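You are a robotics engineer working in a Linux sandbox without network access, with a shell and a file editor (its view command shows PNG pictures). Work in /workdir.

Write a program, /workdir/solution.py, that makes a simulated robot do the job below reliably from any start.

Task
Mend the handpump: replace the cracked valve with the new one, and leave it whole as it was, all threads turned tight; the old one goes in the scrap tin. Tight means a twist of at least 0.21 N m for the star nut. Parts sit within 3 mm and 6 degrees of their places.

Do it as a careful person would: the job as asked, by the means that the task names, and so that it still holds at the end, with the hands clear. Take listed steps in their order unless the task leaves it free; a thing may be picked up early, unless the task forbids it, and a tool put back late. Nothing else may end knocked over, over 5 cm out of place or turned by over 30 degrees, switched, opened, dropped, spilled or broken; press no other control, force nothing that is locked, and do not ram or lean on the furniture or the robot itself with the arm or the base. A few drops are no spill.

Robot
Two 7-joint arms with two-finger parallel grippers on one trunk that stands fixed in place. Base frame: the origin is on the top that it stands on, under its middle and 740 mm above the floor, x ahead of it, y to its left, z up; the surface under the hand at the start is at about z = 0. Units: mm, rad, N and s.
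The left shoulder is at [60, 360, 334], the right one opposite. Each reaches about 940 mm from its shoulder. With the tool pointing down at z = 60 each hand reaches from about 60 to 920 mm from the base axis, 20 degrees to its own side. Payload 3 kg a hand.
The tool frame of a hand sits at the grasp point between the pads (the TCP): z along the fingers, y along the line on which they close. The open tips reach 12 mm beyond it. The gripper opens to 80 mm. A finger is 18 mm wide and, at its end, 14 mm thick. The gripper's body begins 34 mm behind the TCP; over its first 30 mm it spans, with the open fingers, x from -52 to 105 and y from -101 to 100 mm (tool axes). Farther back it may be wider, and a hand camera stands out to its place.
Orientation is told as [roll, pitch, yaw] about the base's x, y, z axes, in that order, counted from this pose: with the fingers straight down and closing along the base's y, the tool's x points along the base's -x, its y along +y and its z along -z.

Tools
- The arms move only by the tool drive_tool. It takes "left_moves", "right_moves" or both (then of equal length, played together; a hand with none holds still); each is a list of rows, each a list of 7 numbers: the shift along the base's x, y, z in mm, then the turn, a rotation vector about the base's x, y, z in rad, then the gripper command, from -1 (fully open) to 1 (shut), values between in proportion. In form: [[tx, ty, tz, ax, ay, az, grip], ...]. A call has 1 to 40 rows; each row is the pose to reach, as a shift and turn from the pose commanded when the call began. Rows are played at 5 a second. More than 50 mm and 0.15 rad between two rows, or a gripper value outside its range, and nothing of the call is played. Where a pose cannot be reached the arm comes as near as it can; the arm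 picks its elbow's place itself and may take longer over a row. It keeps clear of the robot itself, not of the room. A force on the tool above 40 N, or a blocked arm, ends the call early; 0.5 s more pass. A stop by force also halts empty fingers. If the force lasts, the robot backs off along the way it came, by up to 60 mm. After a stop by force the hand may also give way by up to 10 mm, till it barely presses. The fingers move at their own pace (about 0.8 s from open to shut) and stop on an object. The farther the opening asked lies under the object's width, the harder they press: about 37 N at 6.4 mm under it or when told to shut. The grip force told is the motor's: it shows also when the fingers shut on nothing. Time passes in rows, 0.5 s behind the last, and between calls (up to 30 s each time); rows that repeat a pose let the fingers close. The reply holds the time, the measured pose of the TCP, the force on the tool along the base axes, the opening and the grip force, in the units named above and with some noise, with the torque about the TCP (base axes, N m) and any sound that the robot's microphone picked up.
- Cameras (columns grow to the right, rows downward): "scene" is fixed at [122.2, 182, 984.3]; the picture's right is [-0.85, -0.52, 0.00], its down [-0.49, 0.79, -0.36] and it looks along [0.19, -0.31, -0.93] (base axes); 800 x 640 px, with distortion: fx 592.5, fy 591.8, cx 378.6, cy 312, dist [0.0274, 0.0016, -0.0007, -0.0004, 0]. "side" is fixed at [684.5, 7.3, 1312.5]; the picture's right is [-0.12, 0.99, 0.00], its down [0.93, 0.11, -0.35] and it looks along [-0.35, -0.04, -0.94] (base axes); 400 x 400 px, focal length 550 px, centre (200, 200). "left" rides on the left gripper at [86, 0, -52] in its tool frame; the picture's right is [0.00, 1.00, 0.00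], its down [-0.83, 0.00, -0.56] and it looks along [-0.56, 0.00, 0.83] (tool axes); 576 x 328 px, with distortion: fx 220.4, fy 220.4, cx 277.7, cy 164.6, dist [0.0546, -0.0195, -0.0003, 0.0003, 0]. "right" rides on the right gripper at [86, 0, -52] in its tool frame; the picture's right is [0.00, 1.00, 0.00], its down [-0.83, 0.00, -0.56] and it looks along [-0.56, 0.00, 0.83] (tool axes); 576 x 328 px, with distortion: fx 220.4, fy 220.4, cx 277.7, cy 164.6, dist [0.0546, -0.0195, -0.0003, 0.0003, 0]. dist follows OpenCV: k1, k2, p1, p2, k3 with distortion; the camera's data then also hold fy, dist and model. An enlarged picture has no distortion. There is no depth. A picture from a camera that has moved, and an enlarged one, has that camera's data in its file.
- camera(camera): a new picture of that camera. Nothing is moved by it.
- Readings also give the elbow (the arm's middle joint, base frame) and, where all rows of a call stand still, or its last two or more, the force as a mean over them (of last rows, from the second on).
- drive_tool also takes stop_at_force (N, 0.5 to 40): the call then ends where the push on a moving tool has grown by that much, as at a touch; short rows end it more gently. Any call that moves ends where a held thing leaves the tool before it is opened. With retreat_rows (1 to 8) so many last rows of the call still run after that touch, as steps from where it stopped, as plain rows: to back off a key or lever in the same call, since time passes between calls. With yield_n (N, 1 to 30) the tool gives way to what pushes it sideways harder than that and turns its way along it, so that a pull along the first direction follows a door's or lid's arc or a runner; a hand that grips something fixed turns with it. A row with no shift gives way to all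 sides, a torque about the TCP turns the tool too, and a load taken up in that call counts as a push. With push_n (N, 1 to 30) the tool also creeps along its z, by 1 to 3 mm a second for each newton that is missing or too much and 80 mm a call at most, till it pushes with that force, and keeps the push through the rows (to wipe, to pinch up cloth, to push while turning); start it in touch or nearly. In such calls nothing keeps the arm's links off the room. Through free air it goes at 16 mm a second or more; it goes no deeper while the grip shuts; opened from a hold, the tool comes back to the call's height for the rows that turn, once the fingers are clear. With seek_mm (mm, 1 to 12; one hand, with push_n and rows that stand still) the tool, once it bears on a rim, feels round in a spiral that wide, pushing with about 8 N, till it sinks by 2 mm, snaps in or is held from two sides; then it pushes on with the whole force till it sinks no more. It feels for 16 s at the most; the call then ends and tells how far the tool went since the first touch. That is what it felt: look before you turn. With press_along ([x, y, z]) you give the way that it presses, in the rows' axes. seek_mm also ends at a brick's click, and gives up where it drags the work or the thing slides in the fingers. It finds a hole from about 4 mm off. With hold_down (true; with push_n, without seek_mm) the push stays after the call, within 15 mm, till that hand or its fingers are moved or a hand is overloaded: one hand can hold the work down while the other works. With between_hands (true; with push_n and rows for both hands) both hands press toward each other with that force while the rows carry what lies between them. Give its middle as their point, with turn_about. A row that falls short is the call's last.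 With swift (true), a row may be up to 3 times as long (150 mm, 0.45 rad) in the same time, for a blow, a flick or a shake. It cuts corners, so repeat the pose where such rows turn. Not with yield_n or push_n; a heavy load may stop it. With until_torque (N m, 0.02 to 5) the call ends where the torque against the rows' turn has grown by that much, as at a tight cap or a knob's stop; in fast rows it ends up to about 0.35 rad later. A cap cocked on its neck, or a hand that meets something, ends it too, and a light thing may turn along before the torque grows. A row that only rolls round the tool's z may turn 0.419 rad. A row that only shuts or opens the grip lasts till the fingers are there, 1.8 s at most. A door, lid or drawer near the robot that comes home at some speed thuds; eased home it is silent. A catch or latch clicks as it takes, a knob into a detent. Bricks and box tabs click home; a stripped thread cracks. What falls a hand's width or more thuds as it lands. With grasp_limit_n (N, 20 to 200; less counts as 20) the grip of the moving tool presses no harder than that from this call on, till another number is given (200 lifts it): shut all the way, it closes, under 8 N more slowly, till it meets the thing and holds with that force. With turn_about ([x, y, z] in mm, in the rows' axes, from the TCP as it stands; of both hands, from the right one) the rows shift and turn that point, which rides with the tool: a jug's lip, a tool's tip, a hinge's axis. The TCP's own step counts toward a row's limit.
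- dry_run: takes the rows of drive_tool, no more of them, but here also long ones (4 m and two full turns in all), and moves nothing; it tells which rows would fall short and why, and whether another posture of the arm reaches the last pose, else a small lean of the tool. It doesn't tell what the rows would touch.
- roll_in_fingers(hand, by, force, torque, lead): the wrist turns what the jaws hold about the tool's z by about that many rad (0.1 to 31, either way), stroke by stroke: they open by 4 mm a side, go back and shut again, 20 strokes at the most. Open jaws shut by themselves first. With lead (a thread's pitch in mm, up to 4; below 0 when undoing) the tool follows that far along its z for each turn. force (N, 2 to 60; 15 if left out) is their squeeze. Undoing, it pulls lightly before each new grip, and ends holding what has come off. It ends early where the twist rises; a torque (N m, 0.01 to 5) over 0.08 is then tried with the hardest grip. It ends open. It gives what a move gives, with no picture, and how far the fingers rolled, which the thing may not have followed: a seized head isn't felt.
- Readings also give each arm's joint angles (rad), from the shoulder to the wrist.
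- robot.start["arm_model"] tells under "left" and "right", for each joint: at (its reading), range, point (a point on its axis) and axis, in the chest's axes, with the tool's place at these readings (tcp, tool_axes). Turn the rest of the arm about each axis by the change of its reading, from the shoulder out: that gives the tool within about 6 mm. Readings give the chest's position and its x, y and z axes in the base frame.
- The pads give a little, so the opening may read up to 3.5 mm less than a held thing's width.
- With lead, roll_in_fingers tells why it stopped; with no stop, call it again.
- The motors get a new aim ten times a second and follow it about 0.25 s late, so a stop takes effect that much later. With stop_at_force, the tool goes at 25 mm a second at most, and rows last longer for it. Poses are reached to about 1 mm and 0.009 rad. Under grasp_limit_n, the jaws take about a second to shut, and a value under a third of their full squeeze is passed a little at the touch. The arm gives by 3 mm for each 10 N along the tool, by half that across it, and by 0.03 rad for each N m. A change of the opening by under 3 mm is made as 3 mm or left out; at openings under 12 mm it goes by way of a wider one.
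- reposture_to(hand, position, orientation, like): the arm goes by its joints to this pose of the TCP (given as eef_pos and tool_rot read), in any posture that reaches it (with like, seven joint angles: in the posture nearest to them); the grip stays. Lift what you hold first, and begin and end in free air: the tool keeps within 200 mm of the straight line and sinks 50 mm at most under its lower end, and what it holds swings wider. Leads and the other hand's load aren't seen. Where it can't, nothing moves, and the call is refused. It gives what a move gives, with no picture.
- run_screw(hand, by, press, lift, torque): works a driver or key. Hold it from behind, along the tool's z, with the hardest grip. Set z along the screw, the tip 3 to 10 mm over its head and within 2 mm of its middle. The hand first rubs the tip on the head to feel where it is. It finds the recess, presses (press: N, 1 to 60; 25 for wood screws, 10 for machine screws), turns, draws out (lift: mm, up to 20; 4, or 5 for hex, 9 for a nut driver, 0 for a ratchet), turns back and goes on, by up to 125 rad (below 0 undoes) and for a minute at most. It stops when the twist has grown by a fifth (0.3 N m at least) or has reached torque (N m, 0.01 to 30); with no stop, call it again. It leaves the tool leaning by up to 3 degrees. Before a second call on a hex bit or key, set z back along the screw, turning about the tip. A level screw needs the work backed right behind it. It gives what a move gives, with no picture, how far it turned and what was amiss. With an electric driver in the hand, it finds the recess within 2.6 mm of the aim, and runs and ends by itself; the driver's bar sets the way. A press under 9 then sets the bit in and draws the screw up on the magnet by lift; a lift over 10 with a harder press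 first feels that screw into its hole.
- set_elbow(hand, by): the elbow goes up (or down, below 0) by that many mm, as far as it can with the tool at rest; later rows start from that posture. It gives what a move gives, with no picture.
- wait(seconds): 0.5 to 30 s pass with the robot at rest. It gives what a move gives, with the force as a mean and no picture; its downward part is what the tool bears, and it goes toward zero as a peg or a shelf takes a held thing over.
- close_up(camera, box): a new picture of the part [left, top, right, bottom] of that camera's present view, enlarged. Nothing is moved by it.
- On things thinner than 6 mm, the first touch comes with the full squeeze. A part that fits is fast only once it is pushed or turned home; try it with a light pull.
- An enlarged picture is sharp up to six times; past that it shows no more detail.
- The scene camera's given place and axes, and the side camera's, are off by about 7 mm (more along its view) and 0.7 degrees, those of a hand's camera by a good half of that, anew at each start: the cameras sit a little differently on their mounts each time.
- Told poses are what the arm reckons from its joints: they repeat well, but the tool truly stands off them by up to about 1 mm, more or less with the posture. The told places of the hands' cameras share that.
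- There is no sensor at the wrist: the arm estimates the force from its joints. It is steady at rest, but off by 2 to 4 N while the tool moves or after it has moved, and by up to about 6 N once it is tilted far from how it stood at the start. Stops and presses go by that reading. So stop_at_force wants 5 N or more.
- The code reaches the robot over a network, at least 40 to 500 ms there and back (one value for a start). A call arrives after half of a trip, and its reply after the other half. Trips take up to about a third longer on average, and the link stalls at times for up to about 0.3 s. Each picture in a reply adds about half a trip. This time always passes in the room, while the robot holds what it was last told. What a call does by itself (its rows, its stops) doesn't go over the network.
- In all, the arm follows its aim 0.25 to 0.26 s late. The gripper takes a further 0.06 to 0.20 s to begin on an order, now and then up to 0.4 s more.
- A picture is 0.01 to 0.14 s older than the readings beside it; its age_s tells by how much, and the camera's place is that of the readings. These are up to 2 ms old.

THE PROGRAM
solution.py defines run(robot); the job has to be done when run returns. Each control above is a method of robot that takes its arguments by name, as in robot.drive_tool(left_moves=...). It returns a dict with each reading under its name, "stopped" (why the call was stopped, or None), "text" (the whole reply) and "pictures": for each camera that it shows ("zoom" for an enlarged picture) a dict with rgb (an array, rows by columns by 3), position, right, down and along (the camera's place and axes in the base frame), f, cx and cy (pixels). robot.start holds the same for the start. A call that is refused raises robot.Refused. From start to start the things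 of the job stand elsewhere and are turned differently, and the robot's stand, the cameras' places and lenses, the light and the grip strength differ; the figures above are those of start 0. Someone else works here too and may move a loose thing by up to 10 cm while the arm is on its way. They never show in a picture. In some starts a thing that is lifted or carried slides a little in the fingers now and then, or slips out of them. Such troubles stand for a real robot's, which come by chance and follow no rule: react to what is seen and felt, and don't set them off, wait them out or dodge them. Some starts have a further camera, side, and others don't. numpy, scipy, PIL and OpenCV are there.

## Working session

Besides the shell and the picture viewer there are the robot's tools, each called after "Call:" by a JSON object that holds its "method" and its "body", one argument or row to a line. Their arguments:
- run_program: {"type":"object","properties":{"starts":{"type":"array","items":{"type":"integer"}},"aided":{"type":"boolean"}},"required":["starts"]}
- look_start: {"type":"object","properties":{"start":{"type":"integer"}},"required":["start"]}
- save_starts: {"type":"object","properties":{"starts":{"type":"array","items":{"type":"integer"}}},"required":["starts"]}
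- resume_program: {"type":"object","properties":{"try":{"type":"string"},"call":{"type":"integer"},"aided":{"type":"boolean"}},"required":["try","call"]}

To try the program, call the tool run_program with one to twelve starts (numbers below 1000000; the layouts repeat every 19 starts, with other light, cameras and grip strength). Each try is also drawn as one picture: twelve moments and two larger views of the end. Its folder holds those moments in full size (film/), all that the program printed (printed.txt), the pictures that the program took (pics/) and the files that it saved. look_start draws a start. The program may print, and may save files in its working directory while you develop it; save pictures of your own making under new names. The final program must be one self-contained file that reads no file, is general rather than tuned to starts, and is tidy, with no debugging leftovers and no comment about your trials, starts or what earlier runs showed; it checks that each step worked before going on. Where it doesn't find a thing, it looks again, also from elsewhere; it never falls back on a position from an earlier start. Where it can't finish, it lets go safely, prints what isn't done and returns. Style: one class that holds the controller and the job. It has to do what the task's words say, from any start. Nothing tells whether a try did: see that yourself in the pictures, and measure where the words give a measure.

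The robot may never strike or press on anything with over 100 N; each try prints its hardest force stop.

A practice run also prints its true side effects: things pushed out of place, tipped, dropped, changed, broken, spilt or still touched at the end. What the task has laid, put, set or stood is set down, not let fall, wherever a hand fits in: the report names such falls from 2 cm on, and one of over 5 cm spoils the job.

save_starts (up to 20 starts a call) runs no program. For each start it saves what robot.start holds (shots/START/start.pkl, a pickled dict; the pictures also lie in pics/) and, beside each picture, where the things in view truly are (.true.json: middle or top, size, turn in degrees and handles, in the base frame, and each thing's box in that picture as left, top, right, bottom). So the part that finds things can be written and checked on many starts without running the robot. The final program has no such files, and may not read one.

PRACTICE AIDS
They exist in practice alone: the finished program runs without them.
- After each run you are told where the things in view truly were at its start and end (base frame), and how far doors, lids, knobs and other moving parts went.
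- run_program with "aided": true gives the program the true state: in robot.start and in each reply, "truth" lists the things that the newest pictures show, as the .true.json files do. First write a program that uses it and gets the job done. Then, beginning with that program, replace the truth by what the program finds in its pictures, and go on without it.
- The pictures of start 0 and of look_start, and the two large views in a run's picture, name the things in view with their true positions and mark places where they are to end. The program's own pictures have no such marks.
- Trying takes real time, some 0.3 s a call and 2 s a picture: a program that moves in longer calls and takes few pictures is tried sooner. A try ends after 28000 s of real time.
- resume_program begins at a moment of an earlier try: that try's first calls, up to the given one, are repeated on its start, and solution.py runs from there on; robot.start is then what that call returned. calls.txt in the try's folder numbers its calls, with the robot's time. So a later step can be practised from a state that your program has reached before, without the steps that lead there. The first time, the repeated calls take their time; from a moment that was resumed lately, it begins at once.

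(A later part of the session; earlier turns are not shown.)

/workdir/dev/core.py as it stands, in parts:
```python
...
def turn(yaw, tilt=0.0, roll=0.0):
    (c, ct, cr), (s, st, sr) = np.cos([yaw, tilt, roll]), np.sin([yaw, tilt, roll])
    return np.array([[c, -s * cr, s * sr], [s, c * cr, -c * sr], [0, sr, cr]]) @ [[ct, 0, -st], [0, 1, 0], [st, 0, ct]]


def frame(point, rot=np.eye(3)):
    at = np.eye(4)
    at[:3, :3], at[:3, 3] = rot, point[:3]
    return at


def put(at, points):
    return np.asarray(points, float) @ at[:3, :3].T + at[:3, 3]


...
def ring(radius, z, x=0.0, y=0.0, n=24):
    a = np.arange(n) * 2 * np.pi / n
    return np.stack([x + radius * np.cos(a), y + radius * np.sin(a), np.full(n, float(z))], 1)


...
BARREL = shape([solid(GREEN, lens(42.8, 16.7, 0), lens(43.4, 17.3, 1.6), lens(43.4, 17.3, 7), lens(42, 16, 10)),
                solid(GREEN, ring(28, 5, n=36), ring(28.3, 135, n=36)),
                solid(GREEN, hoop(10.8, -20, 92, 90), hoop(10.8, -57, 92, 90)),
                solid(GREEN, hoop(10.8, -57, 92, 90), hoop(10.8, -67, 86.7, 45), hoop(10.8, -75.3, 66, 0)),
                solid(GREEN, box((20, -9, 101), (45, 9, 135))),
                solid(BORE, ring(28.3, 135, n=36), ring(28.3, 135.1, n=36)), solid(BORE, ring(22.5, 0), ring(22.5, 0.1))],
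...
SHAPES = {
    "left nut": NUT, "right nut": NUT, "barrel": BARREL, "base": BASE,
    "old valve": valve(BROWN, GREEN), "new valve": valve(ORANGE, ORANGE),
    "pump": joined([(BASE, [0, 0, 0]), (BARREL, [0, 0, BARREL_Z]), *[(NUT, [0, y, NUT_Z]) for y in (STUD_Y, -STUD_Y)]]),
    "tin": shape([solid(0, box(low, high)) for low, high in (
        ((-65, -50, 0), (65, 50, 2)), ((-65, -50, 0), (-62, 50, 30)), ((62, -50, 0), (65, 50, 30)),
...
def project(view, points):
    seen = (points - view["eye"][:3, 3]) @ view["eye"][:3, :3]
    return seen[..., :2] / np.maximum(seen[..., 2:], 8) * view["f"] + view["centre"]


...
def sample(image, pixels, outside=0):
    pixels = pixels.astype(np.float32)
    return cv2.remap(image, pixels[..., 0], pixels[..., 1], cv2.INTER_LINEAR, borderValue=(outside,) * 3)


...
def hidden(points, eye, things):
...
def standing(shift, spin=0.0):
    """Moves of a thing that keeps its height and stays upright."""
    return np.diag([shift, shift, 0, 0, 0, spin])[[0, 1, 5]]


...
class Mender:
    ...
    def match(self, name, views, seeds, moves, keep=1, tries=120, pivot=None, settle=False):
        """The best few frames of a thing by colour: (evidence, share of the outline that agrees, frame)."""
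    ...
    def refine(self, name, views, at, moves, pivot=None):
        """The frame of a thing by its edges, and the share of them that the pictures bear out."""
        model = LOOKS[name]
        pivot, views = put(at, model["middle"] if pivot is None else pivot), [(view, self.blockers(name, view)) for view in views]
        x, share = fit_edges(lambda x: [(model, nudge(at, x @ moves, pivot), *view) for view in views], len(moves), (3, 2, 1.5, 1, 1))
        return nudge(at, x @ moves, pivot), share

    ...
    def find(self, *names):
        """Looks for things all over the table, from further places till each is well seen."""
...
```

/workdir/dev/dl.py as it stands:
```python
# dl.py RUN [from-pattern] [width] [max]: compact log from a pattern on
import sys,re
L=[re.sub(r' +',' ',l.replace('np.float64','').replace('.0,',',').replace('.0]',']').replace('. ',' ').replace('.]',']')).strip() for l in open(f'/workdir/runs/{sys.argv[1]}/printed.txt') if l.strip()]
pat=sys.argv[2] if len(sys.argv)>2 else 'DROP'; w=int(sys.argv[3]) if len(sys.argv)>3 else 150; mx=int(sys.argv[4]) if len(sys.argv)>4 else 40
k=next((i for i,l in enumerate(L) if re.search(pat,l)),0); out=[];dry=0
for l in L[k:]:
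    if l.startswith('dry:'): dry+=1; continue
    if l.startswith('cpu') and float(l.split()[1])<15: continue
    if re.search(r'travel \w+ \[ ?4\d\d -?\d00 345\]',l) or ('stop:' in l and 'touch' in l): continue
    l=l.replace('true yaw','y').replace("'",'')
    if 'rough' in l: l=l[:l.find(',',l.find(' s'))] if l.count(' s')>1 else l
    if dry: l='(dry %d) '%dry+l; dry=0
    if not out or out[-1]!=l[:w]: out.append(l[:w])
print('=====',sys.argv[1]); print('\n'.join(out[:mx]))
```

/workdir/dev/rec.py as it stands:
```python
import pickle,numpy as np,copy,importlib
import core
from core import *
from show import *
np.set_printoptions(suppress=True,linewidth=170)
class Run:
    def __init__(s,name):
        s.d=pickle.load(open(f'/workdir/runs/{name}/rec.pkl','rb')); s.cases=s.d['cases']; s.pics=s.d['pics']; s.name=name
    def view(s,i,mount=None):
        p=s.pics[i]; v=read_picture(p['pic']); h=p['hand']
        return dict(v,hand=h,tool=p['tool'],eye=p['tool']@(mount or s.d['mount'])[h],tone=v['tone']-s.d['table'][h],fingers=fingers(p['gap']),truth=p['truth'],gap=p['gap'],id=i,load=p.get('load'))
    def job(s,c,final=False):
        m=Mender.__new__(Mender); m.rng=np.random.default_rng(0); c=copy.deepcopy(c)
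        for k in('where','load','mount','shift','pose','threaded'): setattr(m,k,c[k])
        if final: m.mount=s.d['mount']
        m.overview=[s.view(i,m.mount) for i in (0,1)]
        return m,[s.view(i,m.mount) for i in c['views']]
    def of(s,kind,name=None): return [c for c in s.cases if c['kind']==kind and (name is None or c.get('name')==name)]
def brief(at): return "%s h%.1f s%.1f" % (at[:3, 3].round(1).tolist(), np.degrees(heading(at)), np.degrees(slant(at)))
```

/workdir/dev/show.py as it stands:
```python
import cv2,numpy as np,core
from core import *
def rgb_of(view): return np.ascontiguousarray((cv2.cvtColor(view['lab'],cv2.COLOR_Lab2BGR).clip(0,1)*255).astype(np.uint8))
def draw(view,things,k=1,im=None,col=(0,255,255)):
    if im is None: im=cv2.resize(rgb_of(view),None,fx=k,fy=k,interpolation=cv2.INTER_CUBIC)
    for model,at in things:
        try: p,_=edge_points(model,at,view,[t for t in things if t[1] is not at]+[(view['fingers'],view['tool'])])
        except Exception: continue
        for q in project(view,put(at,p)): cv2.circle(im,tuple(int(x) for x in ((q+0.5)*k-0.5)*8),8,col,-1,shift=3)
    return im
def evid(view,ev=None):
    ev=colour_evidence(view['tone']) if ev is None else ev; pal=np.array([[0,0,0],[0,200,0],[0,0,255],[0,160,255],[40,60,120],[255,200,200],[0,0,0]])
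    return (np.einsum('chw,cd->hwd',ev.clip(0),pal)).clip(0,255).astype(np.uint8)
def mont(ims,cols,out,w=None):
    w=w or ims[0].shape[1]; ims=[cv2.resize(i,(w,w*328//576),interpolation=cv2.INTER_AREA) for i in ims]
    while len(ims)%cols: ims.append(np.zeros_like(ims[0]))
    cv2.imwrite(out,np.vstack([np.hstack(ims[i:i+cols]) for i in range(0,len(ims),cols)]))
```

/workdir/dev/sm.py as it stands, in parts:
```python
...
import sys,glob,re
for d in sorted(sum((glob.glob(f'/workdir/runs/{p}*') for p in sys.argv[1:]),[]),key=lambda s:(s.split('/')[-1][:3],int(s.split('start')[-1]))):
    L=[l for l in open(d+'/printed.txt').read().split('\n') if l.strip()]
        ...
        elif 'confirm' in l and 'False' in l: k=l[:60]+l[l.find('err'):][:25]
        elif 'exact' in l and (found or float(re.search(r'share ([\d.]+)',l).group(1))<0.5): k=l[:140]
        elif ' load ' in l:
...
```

```bash
cd /workdir/dev; cat > ds.py <<'E'
# ds.py RUNPREFIX: story of each drop test
import sys,glob,re
for d in sorted(sum((glob.glob(f'/workdir/runs/{p}*') for p in sys.argv[1:]),[]),key=lambda s:int(s.split('start')[-1])):
    out=[]
    for l in open(d+'/printed.txt'):
        l=re.sub(r' +',' ',l.strip()); n=re.match(r'#(\d+)',l); n='#'+n.group(1) if n else ''; k=None
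        if 'DROP' in l: k='\n  %s DROP %s'%(n,l.split('DROP ')[1].split(' [')[0])
        elif ' exact ' in l and 'Done: finding' in ''.join(seen): k='%s(%s %s sh%s T%s)'%(n,l.split('exact ')[1][:5],re.search(r' s[\d.]+',l).group(0)[1:],re.search(r'share ([\d.]+)',l).group(1),l.split('tilt ')[-1][:3] if 'tilt' in l else '?')
        elif re.search('Trouble|Stopped|Error|While clearing',l) and 'dropped' not in l: k=l[l.find('Trouble')+9 if 'Trouble' in l else 0:][:70]
        elif 'confirm' in l and 'False' in l: k=n+' unconfirmed'
        elif 'Done:' in l and re.search('barrel (back|aside)|tight',l): k='OK'+l[l.rfind('('):]
        elif ' stop: ' in l and 'touch' not in l and 'it sank' not in l: k=n+' '+l.split('): ')[-1][:45]
        seen=(seen if out or 'seen' in dir() else [])
        if l.startswith('#1 '): seen=[]
        if 'Done: finding' in l: seen=[l]
        if k and (not out or out[-1]!=k): out.append(k)
    print('==',d.split('/')[-1],' '.join(out)[:int(__import__('os').environ.get('W',900))])
E
python ds.py 023
```

```text
== 023_start2 
  #254 DROP barrel right #264(barre s3.1 sh0.74 T3) OK(42 calls) 
  #296 DROP barrel right #306(barre s87.8 sh0.78 T87) the barrel has swung in the fingers. OK(49 calls) 
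  #345 DROP barrel left #355(barre s0.0 sh0.73 T0) OK(44 calls) OK(56 calls) #459 unconfirmed #464(left  s0.0 sh0.97 T0) OK(56 calls)
== 023_start4 no hand can take the new valve. #241(new v s0.0 sh0.73 T0) no hand can take the new valve. #260(new v s149.5 sh0.25 T0) #262(new v s0.0 sh0.72 T0) no hand can take the new valve. #286(new v s0.0 sh0.73 T0) no hand can take the new valve. #309(new v s145.3 sh0.29 T0) #311(new v s0.0 sh0.73 T0) no hand can take the new valve. #330(new v s151.2 sh0.30 T0) #332(new v s0.0 sh0.72 T0) no hand can take the new valve. #353(new v s147.1 sh0.25 T0) #355(new v s0.0 sh0.73 T0) no hand can take the new valve. #375(new v s0.0 sh0.73 T0) no hand can take the new valve. #399(new v s0.0 sh0.72 T0) no hand can take the new valve. #417(new v s0.0 sh0.73 T0) no hand can take the new valve. #441(new v s0.0 sh0.73 T0) no hand can take the new valve. #465(new v s0.0 sh0.72 T0) no hand can take the new valve. #486(new v s145.2 sh0.25 T0) #488(new v s0.0 sh0.72 T0) Stopped: seating the new valve: the new valve c
== 023_start10 
  #255 DROP barrel right #265(barre s0.0 sh0.73 T0) OK(42 calls) 
  #297 DROP barrel right #307(barre s87.0 sh0.85 T87) OK(43 calls) 
  #340 DROP barrel right #350(barre s0.0 sh0.81 T0) OK(42 calls)  the force on the tool passed its limit at 42  the right nut has fallen off its stud. #399(right s178.1 sh0.84 T180) #401(right s176.2 sh0.64 T0) #403(right s110.1 sh0.60 T180) #412(right s179.4 sh0.88 T180) no hand can take the right nut. #416(right s179.2 sh0.91 T180) #418(right s19.8 sh0.52 T180) #426(right s179.7 sh0.90 T180) no hand can take the right nut. #430(right s178.8 sh0.93 T180) #432(right s177.5 sh0.83 T0) #434(right s84.2 sh0.22 T180) #442(right s179.8 sh0.88 T180) no hand can take the right nut. #446(right s178.7 sh0.90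 T180) #448(right s23.2 sh0.50 T180) #456(right s179.8 sh0.88 T180) no hand can take the right nut. #460(right s178.6 sh0.94 T180) #462(right s115.2 sh0.17 T18
== 023_start15 
  #253 DROP barrel left #263(barre s87.4 sh0.84 T87) OK(66 calls) 
  #321 DROP barrel right #331(barre s110.9 sh0.84 T111) #363 the force on the tool passed its limit at 40  the hand met something on its way down to the barrel. #371(barre s0.0 sh0.20 T111) #372(barre s99.0 sh0.15 T111) #374(barre s124.1 sh0.28 T111) #382(barre s111.2 sh0.85 T111) #406 unconfirmed #410(barre s0.0 sh0.82 T0) OK(102 calls) 
  #423 DROP barrel right #433(barre s0.0 sh0.80 T0) OK(44 calls) OK(46 calls) OK(53 calls)
== 023_start16 
  #281 DROP barrel right #291(barre s62.6 sh0.22 T111) #293(barre s179.7 sh0.19 T111) #301(barre s111.2 sh0.86 T111) the jaws did not shut on the barrel. #346(barre s0.0 sh0.25 T111) #349(barre s106.0 sh0.38 T111) #357(barre s111.1 sh0.84 T111) the hand met something on its way down to the barrel. #382(barre s110.7 sh0.62 T111) #383(barre s24.2 sh0.39 T111) #385(barre s57.9 sh0.31 T111) #393(barre s111.2 sh0.77 T111) #422 unconfirmed #426(barre s0.0 sh0.85 T0) OK(182 calls) 
  #460 DROP barrel right #470(barre s116.2 sh0.30 T111) #479(barre s113.3 sh0.48 T111) #488(barre s64.3 sh0.20 T111) #490(barre s30.6 sh0.28 T111) #496(barre s65.4 sh0.21 T111) #498(barre s86.2 sh0.44 T111) #506(barre s111.2 sh0.90 T111) no hand can take the barrel. #510(barre s111.3 sh0.93 T111) no hand can take the barrel. #514(barre s111.3 sh0.92 T111) no hand can take the barrel. #518(barre s111.3 sh0.92 T111) n
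== 023_start17 
  #272 DROP barrel right #282(barre s0.0 sh0.75 T0) OK(43 calls) 
  #325 DROP barrel right #344(barre s86.7 sh0.84 T87) #372 unconfirmed #377(barre s0.0 sh0.75 T0) OK(73 calls) 
  #388 DROP barrel right #398(barre s3.1 sh0.77 T3) OK(42 calls) #423 unconfirmed #428(right s28.8 sh0.85 T30) #430(right s0.0 sh0.82 T0) OK(40 calls) #495 unconfirmed #500(left  s30.5 sh0.86 T30) #502(left  s69.2 sh0.63 T30) #504(left  s130.6 sh0.31 T30) #512(left  s31.2 sh0.83 T30) no hand can take the left nut. #516(left  s82.9 sh0.76 T30) #518(left  s87.2 sh0.67 T30) #526(left  s149.7 sh0.66 T30) #528(left  s82.5 sh0.47 T0) #530(left  s31.4 sh0.82 T30) no hand can take the left nut. #534(left  s30.9 sh0.87 T30) no hand can take the left nut. #538(left  s148.6 sh0.68 T30) no hand can take the left nut. #542(left  s148.7 sh0.68 T30) no hand can take the left nut. #546(left  s30.8 sh0.86 T30) no hand can take t
== 023_start18 #246 unconfirmed #251(barre s0.0 sh0.66 T0) #259(barre s0.0 sh0.71 T0) 
  #272 DROP barrel right #282(barre s0.0 sh0.70 T0) OK(61 calls) 
  #314 DROP barrel right #323(barre s73.1 sh0.35 T88) #331(barre s116.8 sh0.21 T88) #340(barre s67.6 sh0.20 T88) #348(barre s86.3 sh0.56 T88) #356(barre s87.5 sh0.81 T88) OK(99 calls) 
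  #414 DROP barrel left #424(barre s0.0 sh0.78 T0) OK(43 calls) OK(40 calls) OK(53 calls)
== 023_start19 #217 unconfirmed #227(old v s53.9 sh0.40 T0) #235(old v s85.1 sh0.22 T0) #249(old v s61.6 sh0.11 T0) the old valve cannot be found. #259(old v s77.3 sh0.20 T0) #261(old v s52.0 sh0.34 T0) #269(old v s85.4 sh0.24 T0) #283(old v s79.5 sh0.18 T0) the old valve cannot be found. #293(old v s77.9 sh0.18 T0) #301(old v s97.4 sh0.28 T0) #315(old v s78.6 sh0.19 T0) the old valve cannot be found. #319(old v s50.5 sh0.31 T0) #327(old v s57.5 sh0.34 T0) #335(old v s86.1 sh0.25 T0) #349(old v s35.4 sh0.15 T0) the old valve cannot be found. #359(old v s56.3 sh0.37 T0) #367(old v s87.7 sh0.32 T0) #382(old v s34.1 sh0.14 T0) the old valve cannot be found. #386(old v s53.7 sh0.36 T0) #394(old v s79.9 sh0.19 T0) #396(old v s119.3 sh0.31 T0) #404(old v s86.7 sh0.29 T0) #406(old v s85.9 sh0.27 T0) #420(old v s105.7 sh0.17 T0) the old valve cannot be found. #430(old v s53.8 sh0.37 T0) #438(old v s88.8 sh0.29
```

```bash
cd /workdir/dev; python dl.py 023_start19 "Done: lifting" 150 16; python dl.py 023_start10 "#340 " 150 20; python dl.py 023_start17 "#419 |#42[0-3] " 150 5;  python dl.py 023_start17 "#49[1-3] " 150 5; grep "dry:" ../runs/023_start4/printed.txt | cut -c1-170 | sort | uniq -c | sort -rn | head -4; python dl.py 023_start4 "Done: putting" 150 8
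```

```text
===== 023_start19
Done: lifting off the barrel (21 calls)
#196 t446 travel left [378 -49 180] [-90 0 0] via [[468, 359, 208]]
#199 t452 confirm old valve True [378.2, -48.3, 50] h0.1 s0.0 [0.63, 0.65] err [0.2, 1.7, -0.5] y -90.0 tilt 0
#201 t453 confirm old valve True [378.2, -47.8, 50] h0.1 s0.0 [0.72, 0.72] err [0.2, 2.2, -0.5] y -90.0 tilt 0
#205 t460 load old valve [377.5, -48.2, 93.7] h-0.1 s0.1 moved [-0.1 0.1 -0.7] [0.92, 0.91, 0.9, 0.92] err [0.5, 1.8, 0.2] y -90.0 tilt 0
#206 t460 travel left [ 314 -201 85] [-90 -0 0] via [[378, -48, 114], [270, -125, 99]]
#208 t463 confirm tin True [313.5, -202.3, 0] h-63.7 s0.0 [0.73, 0.72] err [-0.5, 2.7, 0] y 117.0 tilt 0
#209 t463 load old valve [314.6, -201.2, 63.7] h-0.1 s0.3 moved [0 0 0.1] [0.89, 0.88, 0.88, 0.88] err [0.5, 1.8, 0.2] y -90.0 tilt 0
#212 t471 touch_down high -0.1 [-0.9, -0.5, 0.5]
#217 t475 confirm old valve False [314.1, -202.6, 3.9] h0.1 s0.0 [0.92, 0.92] err [0.1, 2.4, -0.6] y -90.0 tilt 0
#219 t475 rough old valve []
#220 t475 travel right [ 380 -300 345] [90 0 0] via [[440, -500, 346]]
#222 t480 travel left [380 300 345] [-90 0 0] via [[313, -203, 119]]
#225 t483 rough old valve [[225.8, 127.2, 30.7] h67.3 s113.0]
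#227 t483 exact old valve 1 [242.1, 152.9, 26.5] h42.2 s53.9 share 0.40 err [-76.5, 350.7, 17.7] y -90.0 tilt 0
#228 t483 travel right [ 330 -210 345] [40 0 0] via [[380, -300, 345]]
===== 023_start10
#340 t762 DROP barrel right [ 474 -312 210] to [278 50 210]
Trouble: dropped.
#348 t775 rough barrel [[491.5, -348.7, 29.8] h24.6 s19.6]
cpu 16.1
#350 t775 exact barrel 1 [476.8, -311.6, -0] h120.2 s0.0 share 0.81 err [19.1, -34.3, -0.5] y -150.0 tilt 0
#351 t775 travel right [ 477 -312 182] [120 0 0] via [[418, -266, 330]]
#354 t800 confirm barrel True [476.7, -312.1, 0] h120.4 s0.0 [0.69, 0.28] err [19.1, -34.7, -0.5] y -150.0 tilt 0
#356 t802 confirm barrel True [476.8, -312, 0] h120.4 s0.0 [0.68, 0.25] err [19.2, -34.7, -0.5] y -150.0 tilt 0
#360 t810 load barrel [477.2, -311.8, 44] h120.2 s0.3 moved [-0.3 0.7 -1.2] [0.62, 0.46, 0.59, 0.53] err [19.2, -34.4, -0.3] y -150.0 tilt 0
#361 t810 travel right [276 50 211] [-0 -0 0] via [[477, -312, 157], [397, -167, 211]]
#363 t816 load barrel [276.1, 50.7, 97.8] h0.4 s0.1 moved [-0.6 0 0.3] [0.62, 0.46, 0.64, 0.46] err [-40.5, -0.4, -0.6] y 90.0 tilt 0
#366 t823 touch_down high -1.2 [0.2, -0.8, -5.1]
#371 t828 confirm barrel True [276.3, 49, 53.8] h-0.3 s0.0 [0.66, 0.39] err [-41.2, -0.9, -0.7] y 90.0 tilt 0
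Done: barrel back (42 calls)
#372 t828 travel right [ 489 -247 117] [89 25 0] via [[277, 49, 261]]
#375 t835 confirm right nut True [490.5, -198.2, 0] h-15.7 s0.0 [0.95, 0.95] err [-0.5, 0.8, 0] y -63.0 tilt 0
#377 t837 confirm right nut True [490.5, -198.1, 0] h-15.7 s0.0 [0.94, 0.94] err [-0.5, 0.9, 0] y -63.0 tilt 0
#381 t845 load right nut [490.6, -197.7, 44] h-15.9 s0.1 moved [-0.3 0.5 -0.1] [0.95, 0.96, 0.95, 0.95] err [-0.4, 1.3, 0] y -63.0 tilt 0
#382 t845 travel right [279 -24 115] [136 25 0] via [[491, -201, 61], [360, -201, 87]]
#384 t850 load right nut [276.4, -22.4, 98.6] h30.9 s0.1 moved [-0 -0 -0.1] [0.94, 0.94, 0.94, 0.72] err [-2.6, 0.6, 0.6] y -20.0 tilt 1
===== 023_start17
#419 t870 confirm barrel True [328.6, 100.2, 53.8] h-0.3 s0.0 [0.68, 0.68] err [-0.9, -0.7, -0.7] y -90.0 tilt 0
Done: barrel back (42 calls)
#420 t870 travel right [432 -65 117] [149 25 0] via [[328, 100, 260], [370, 34, 260]]
#423 t876 confirm right nut False [390.6, -39.9, 0] h13.9 s0.0 [0.14, 0.13] err [80.6, -0.9, -3] y -48.0 tilt 30
#426 t877 rough right nut [[327.9, -40.4, 13.2] h21.5 s65.2
===== 023_start17
#492 t1081 travel left [414 382 117] [-119 25 0] via [[440, 500, 345]]
#495 t1085 confirm left nut False [390.6, 338.9, 0] h-28.9 s0.0 [0.17, 0.17] err [62.6, 310.9, -64] y -77.0 tilt 0
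#498 t1086 rough left nut [[308.5, -39.2, 2.8] h7.9 s4.3
#500 t1086 exact left nut 1 [305, -36.4, 3.4] h157.6 s30.5 share 0.86 err [-0.9, 2.4, -0.7] y -48.0 tilt 30
#502 t1086 exact left nut 1 [312.8, -90, 41] h-93.5 s69.2 share 0.63 err [5.5, -44, 32.9] y -48.0 tilt 30
     16    dry: right hand would fall short: row 4, 5 (row 4: the arm would  ... se from here; it does with the tool turned by [0.262, 0.454, 0.0] rad about the base axes)
     14    dry: right hand would fall short: row 5 (row 5: the arm would mee ... se from here; it does with the tool turned by [0.0, 0.262, 0.035] rad about the base axes)
     14    dry: right hand would fall short: row 5 (row 5: the arm would mee ... e from here; it does with the tool turned by [0.07, 0.244, 0.035] rad about the base axes)
     14    dry: right hand would fall short: row 5 (row 5: the arm would mee ...  from here; it does with the tool turned by [-0.07, 0.244, 0.052] rad about the base axes)
===== 023_start4
Done: putting the cracked valve in the tin (22 calls)
(dry 22) Trouble: no hand can take the new valve.
#239 t466 rough new valve [[149.9, 253.2, 1.8] h-7.9 s2.7
#241 t466 exact new valve 2 [150, 251.1, 0] h-0.1 s0.0 share 0.73 err [-2, 0.1, -0.5] y 152.0 tilt 0
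(dry 16) Trouble: no hand can take the new valve.
#259 t466 rough new valve [[137.9, -481.5, 75.9] h-120.6 s151.8
#260 t466 exact new valve 1 [135, -473.6, 77.6] h-90.7 s149.5 share 0.25 err [-18.3, -729.8, 57.5] y 152.0 tilt 0
#262 t466 exact new valve 2 [149.9, 250.6, -0] h6.0 s0.0 share 0.72 err [-2.1, -0.4, -0.5] y 152.0 tilt 0
```

```bash
cd /workdir/dev; cat > t11.py <<'E'
from rec import *
ims=[]
r=Run('023_start19'); c=r.of('confirm','old valve')[2]; m,views=r.job(c)
for v in views[-1:]:
    ims+=[rgb_of(v),evid(v)]
    at=m.where['old valve']; p=project(v,put(at,ring(22,3.2))); print('disc tone',np.median(sample(v['tone'],p[None])[0],0).round(2),'knob',sample(v['tone'],project(v,put(at,[[0,0,21]]))[None]).round(2))
r=Run('023_start10'); c=r.of('exact','barrel')[-1]; m,views=r.job(c); at=c['out'][0]; flip=frame([0,0,0],turn(np.pi))
def sc(m,views,at):
    return [(round(m.match('barrel',views,[a],standing(1,0.01),tries=3)[0][0],2),round(m.refine('barrel',views,a,standing(3,0.02))[1],2)) for a in (at,at@flip)]
print('exact',sc(m,views,at)); ims+=[draw(views[0],[(BARREL,at)]),evid(views[0])]
for c in r.of('confirm','barrel')[-3:]:
    m,views=r.job(c); print('confirm',sc(m,views,m.where['barrel'])); ims+=[draw(views[0],[(BARREL,m.where['barrel'])])]
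ims+=[evid(views[0])]
mont(ims,2,'/tmp/m.png',520)
E
OMP_NUM_THREADS=1 python t11.py
```

```text
disc tone [ 0.11 -0.   -1.25] knob [[[-0.24 -0.14 -0.61]]]
exact [(np.float64(0.51), np.float64(0.7)), (np.float64(0.68), np.float64(0.77))]
confirm [(np.float64(0.57), np.float64(0.7)), (np.float64(1.01), np.float64(0.77))]
confirm [(np.float64(1.19), np.float64(0.68)), (np.float64(2.08), np.float64(0.78))]
confirm [(np.float64(0.51), np.float64(0.62)), (np.float64(0.9), np.float64(0.66))]
```

View /tmp/m.png

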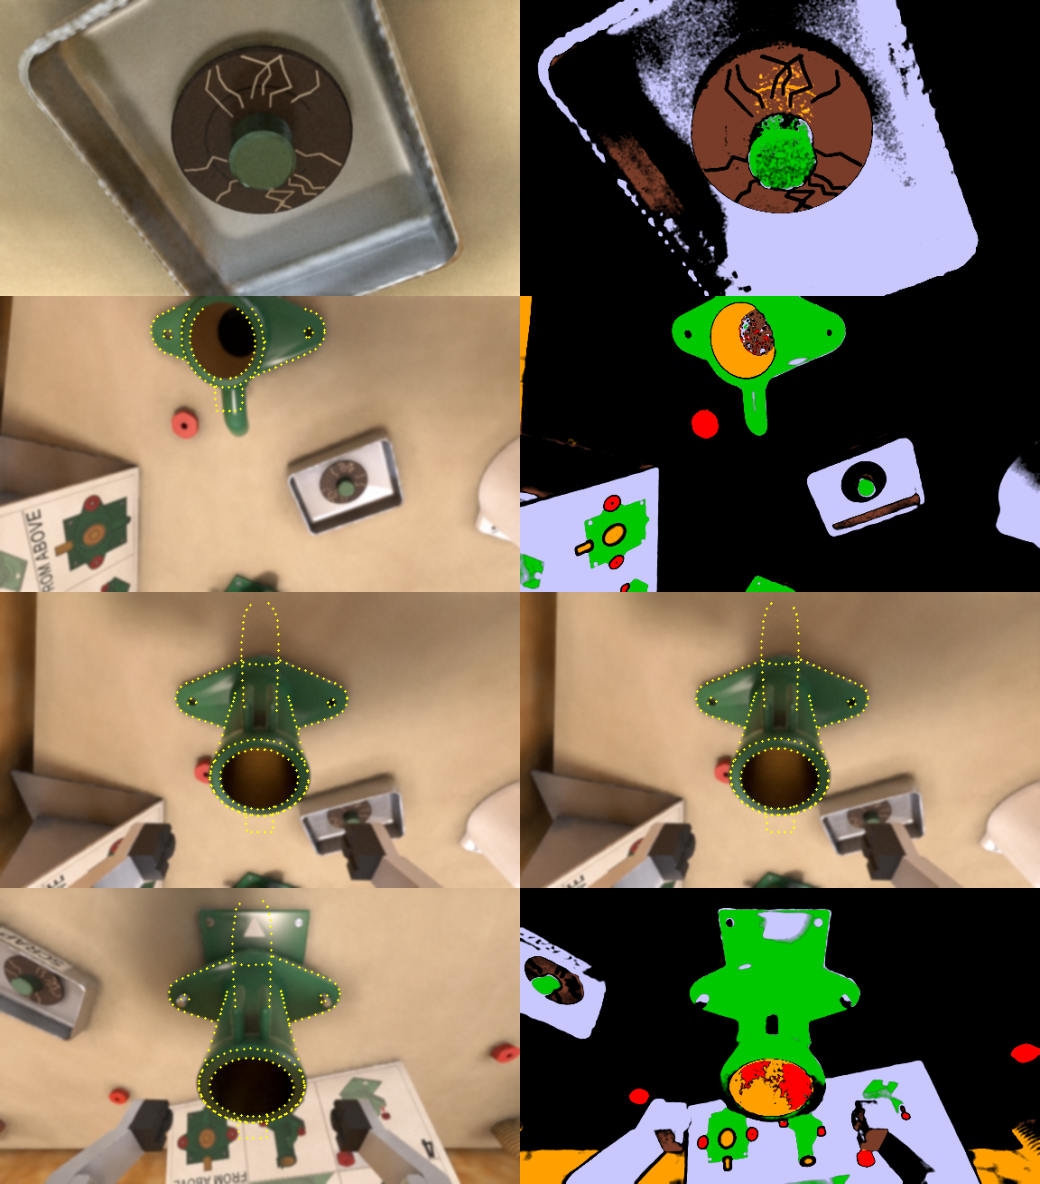

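```bash
cd /workdir/dev; cat > t17.py <<'E'
from rec import *
import glob
for d in sorted(glob.glob('/workdir/runs/019*')+glob.glob('/workdir/runs/023*')):
    r=Run(d.split('/')[-1]); cs=r.of('confirm','old valve')
    if len(cs)<3: continue
    out=[]
    at=cs[2]['out'][1]
    for c in (cs[0],cs[2]):
        m,views=r.job(c); v=views[-1]; a=c['out'][1]
        out.append(np.median(sample(v['tone'],project(v,put(a,ring(24,3.2)))[None])[0],0).round(2))
    later=[i for i,p in enumerate(r.pics) if p['call']>cs[2]['call'] and 'dist' in p['pic']]
    T=[]
    for i in later[:12]:
        v=r.view(i); p=project(v,put(at,ring(22,3.2)))
        if (p>5).all() and (p<[570,320]).all() and not hidden(put(at,[[0,0,22.]]),v['eye'][:3,3],[(SHAPES['tin'],cs[2]['where']['tin']),(v['fingers'],v['tool'])]).any(): T.append(np.median(sample(v['tone'],p[None])[0],0).round(2))
    print(r.name,*out,*T[:2])
E
OMP_NUM_THREADS=1 python t17.py; python dl.py 023_start15 "#331 " 150 7;  python dl.py 023_start16 "#301 " 150 16 | grep -v rough
```

```text
019_start1 [ 0.12 -0.04 -1.27] [ 0.09  0.01 -1.42]
019_start12 [ 0.14 -0.05 -1.44] [ 0.08  0.03 -1.45]
019_start13 [ 0.17 -0.1  -1.74] [ 0.09  0.   -1.54]
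019_start14 [ 0.14 -0.04 -1.47] [ 0.1   0.01 -1.35]
019_start3 [ 0.17 -0.09 -1.45] [ 0.1  -0.01 -1.39] [ 0.06  0.06 -1.13] [-0.17  0.12 -0.52]
019_start5 [ 0.13 -0.04 -1.3 ] [ 0.13 -0.03 -1.46]
019_start6 [ 0.1  -0.03 -1.48] [ 0.1   0.01 -1.61] [-0.06  0.08 -0.66]
019_start7 [ 0.13 -0.06 -1.46] [ 0.1   0.02 -1.47]
019_start8 [ 0.12  0.   -1.58] [ 0.12  0.05 -1.34]
023_start10 [ 0.17 -0.09 -1.38] [ 0.12 -0.02 -1.32] [ 0.05  0.03 -0.87] [ 0.1   0.03 -1.4 ]
023_start15 [ 0.18 -0.03 -1.59] [ 0.08  0.06 -1.07] [ 0.05  0.08 -0.87] [ 0.08  0.03 -1.04]
023_start16 [ 0.14 -0.05 -1.64] [ 0.14 -0.02 -1.66] [ 0.06  0.07 -1.16] [-0.13  0.04 -0.88]
023_start17 [ 0.13 -0.02 -1.3 ] [ 0.09  0.   -1.45] [ 0.01  0.05 -1.23] [ 0.05  0.04 -1.  ]
023_start18 [ 0.13 -0.   -1.17] [ 0.1   0.02 -1.21] [-0.09  0.22  0.49] [ 0.05  0.08 -0.95]
023_start19 [ 0.14 -0.04 -1.27] [ 0.11 -0.01 -1.23] [ 0.1   0.05 -1.39] [ 0.12 -0.03 -1.54]
023_start2 [ 0.13 -0.04 -1.1 ] [ 0.1  -0.01 -1.09] [ 0.07  0.04 -1.12] [-0.03  0.07 -0.45]
023_start4 [ 0.13 -0.05 -1.34] [ 0.07 -0.   -1.33] [ 0.03  0.07 -0.86] [ 0.01  0.05 -0.89]
===== 023_start15
#331 t779 exact barrel 2 [249.1, 177.2, 74.5] h82.6 s110.9 share 0.84 err [0.7, -1.3, -0.1] y -139.0 tilt 111
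cpu 20.2
#333 t779 travel right [221 225 122] [148 0 28] via [[327, 209, 300]]
#336 t822 confirm barrel True [249.2, 178.4, 74.9] h83.3 s111.1 [0.94, 0.95] err [0.9, -0.6, 0.1] y -139.0 tilt 111
#338 t825 confirm barrel True [249.1, 178.5, 75] h83.5 s111.3 [0.91, 0.91] err [1.1, -0.4, -0.2] y -139.0 tilt 111
#342 t835 load barrel [249.8, 178.1, 186] h83.8 s111.3 moved [0.3 0 0.8] [0.99, 0.98, 1, 1] err [0.7, 0.1, -0.2] y -139.0 tilt 111
#343 t835 travel right [326 286 85] [60 0 28] via [[204, 197, 170]]
===== 023_start16
#301 t717 exact barrel 4 [205.1, 86, 74.4] h97.0 s111.2 share 0.86 err [-0.4, -0.3, -0.6] y -125.0 tilt 111
cpu 23.9
(dry 1) #306 t771 travel right [150 92 134] [174 -15 0] via [[380, -300, 345], [380, -300, 345], [150, 92, 345]]
#309 t780 confirm barrel True [205.6, 86, 75.2] h97.3 s111.2 [0.94, 0.94] err [0.2, -0.9, 0.3] y -125.0 tilt 111
#311 t782 confirm barrel True [205.6, 86.2, 75.3] h97.4 s111.2 [0.95, 0.95] err [0.3, -0.7, 0.4] y -125.0 tilt 111
#315 t793 load barrel [206.1, 85.8, 183.9] h100.3 s111.7 moved [ 0 0.2 -1.7] [0.63, 0.66, 0.99, 0.99] err [0.6, -0.9, -1] y -121.0 tilt 111
(dry 1) #317 t793 travel right [314 314 99] [ 60 -15 -0] via [[169, 90, 177], [270, 202, 137]]
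#319 t800 load barrel [295.2, 281.7, 105.3] h-12.9 s111.6 moved [ 0 -0.1 -0 ] [0.99, 0.99, 1, 0.99] err [-0.4, 0.3, -0.5] y 126.0 tilt 111
#322 t807 touch_down high -1.5 [-0.1, 1.4, -5.5]
#327 t813 confirm barrel True [297.7, 279.6, 75] h-15.1 s111.2 [0.9, 0.9] err [-0, 0.5, -0] y 122.0 tilt 111
cpu 18.9
#331 t838 travel left [359 392 106] [-119 22 0] via [[440, 500, 345]]
#334 t844 confirm barrel True [296.9, 279.8, 74.5] h-16.0 s110.9 [0.81, 0.83] err [-0, 0.6, -0.2] y 122.0 tilt 111
#336 t846 confirm barrel True [297, 280.3, 74.9] h-15.9 s110.9 [0.79, 0.69] err [0, 1.1, 0.1] y 122.0 tilt 111
Trouble: the jaws did not shut on the barrel.
```

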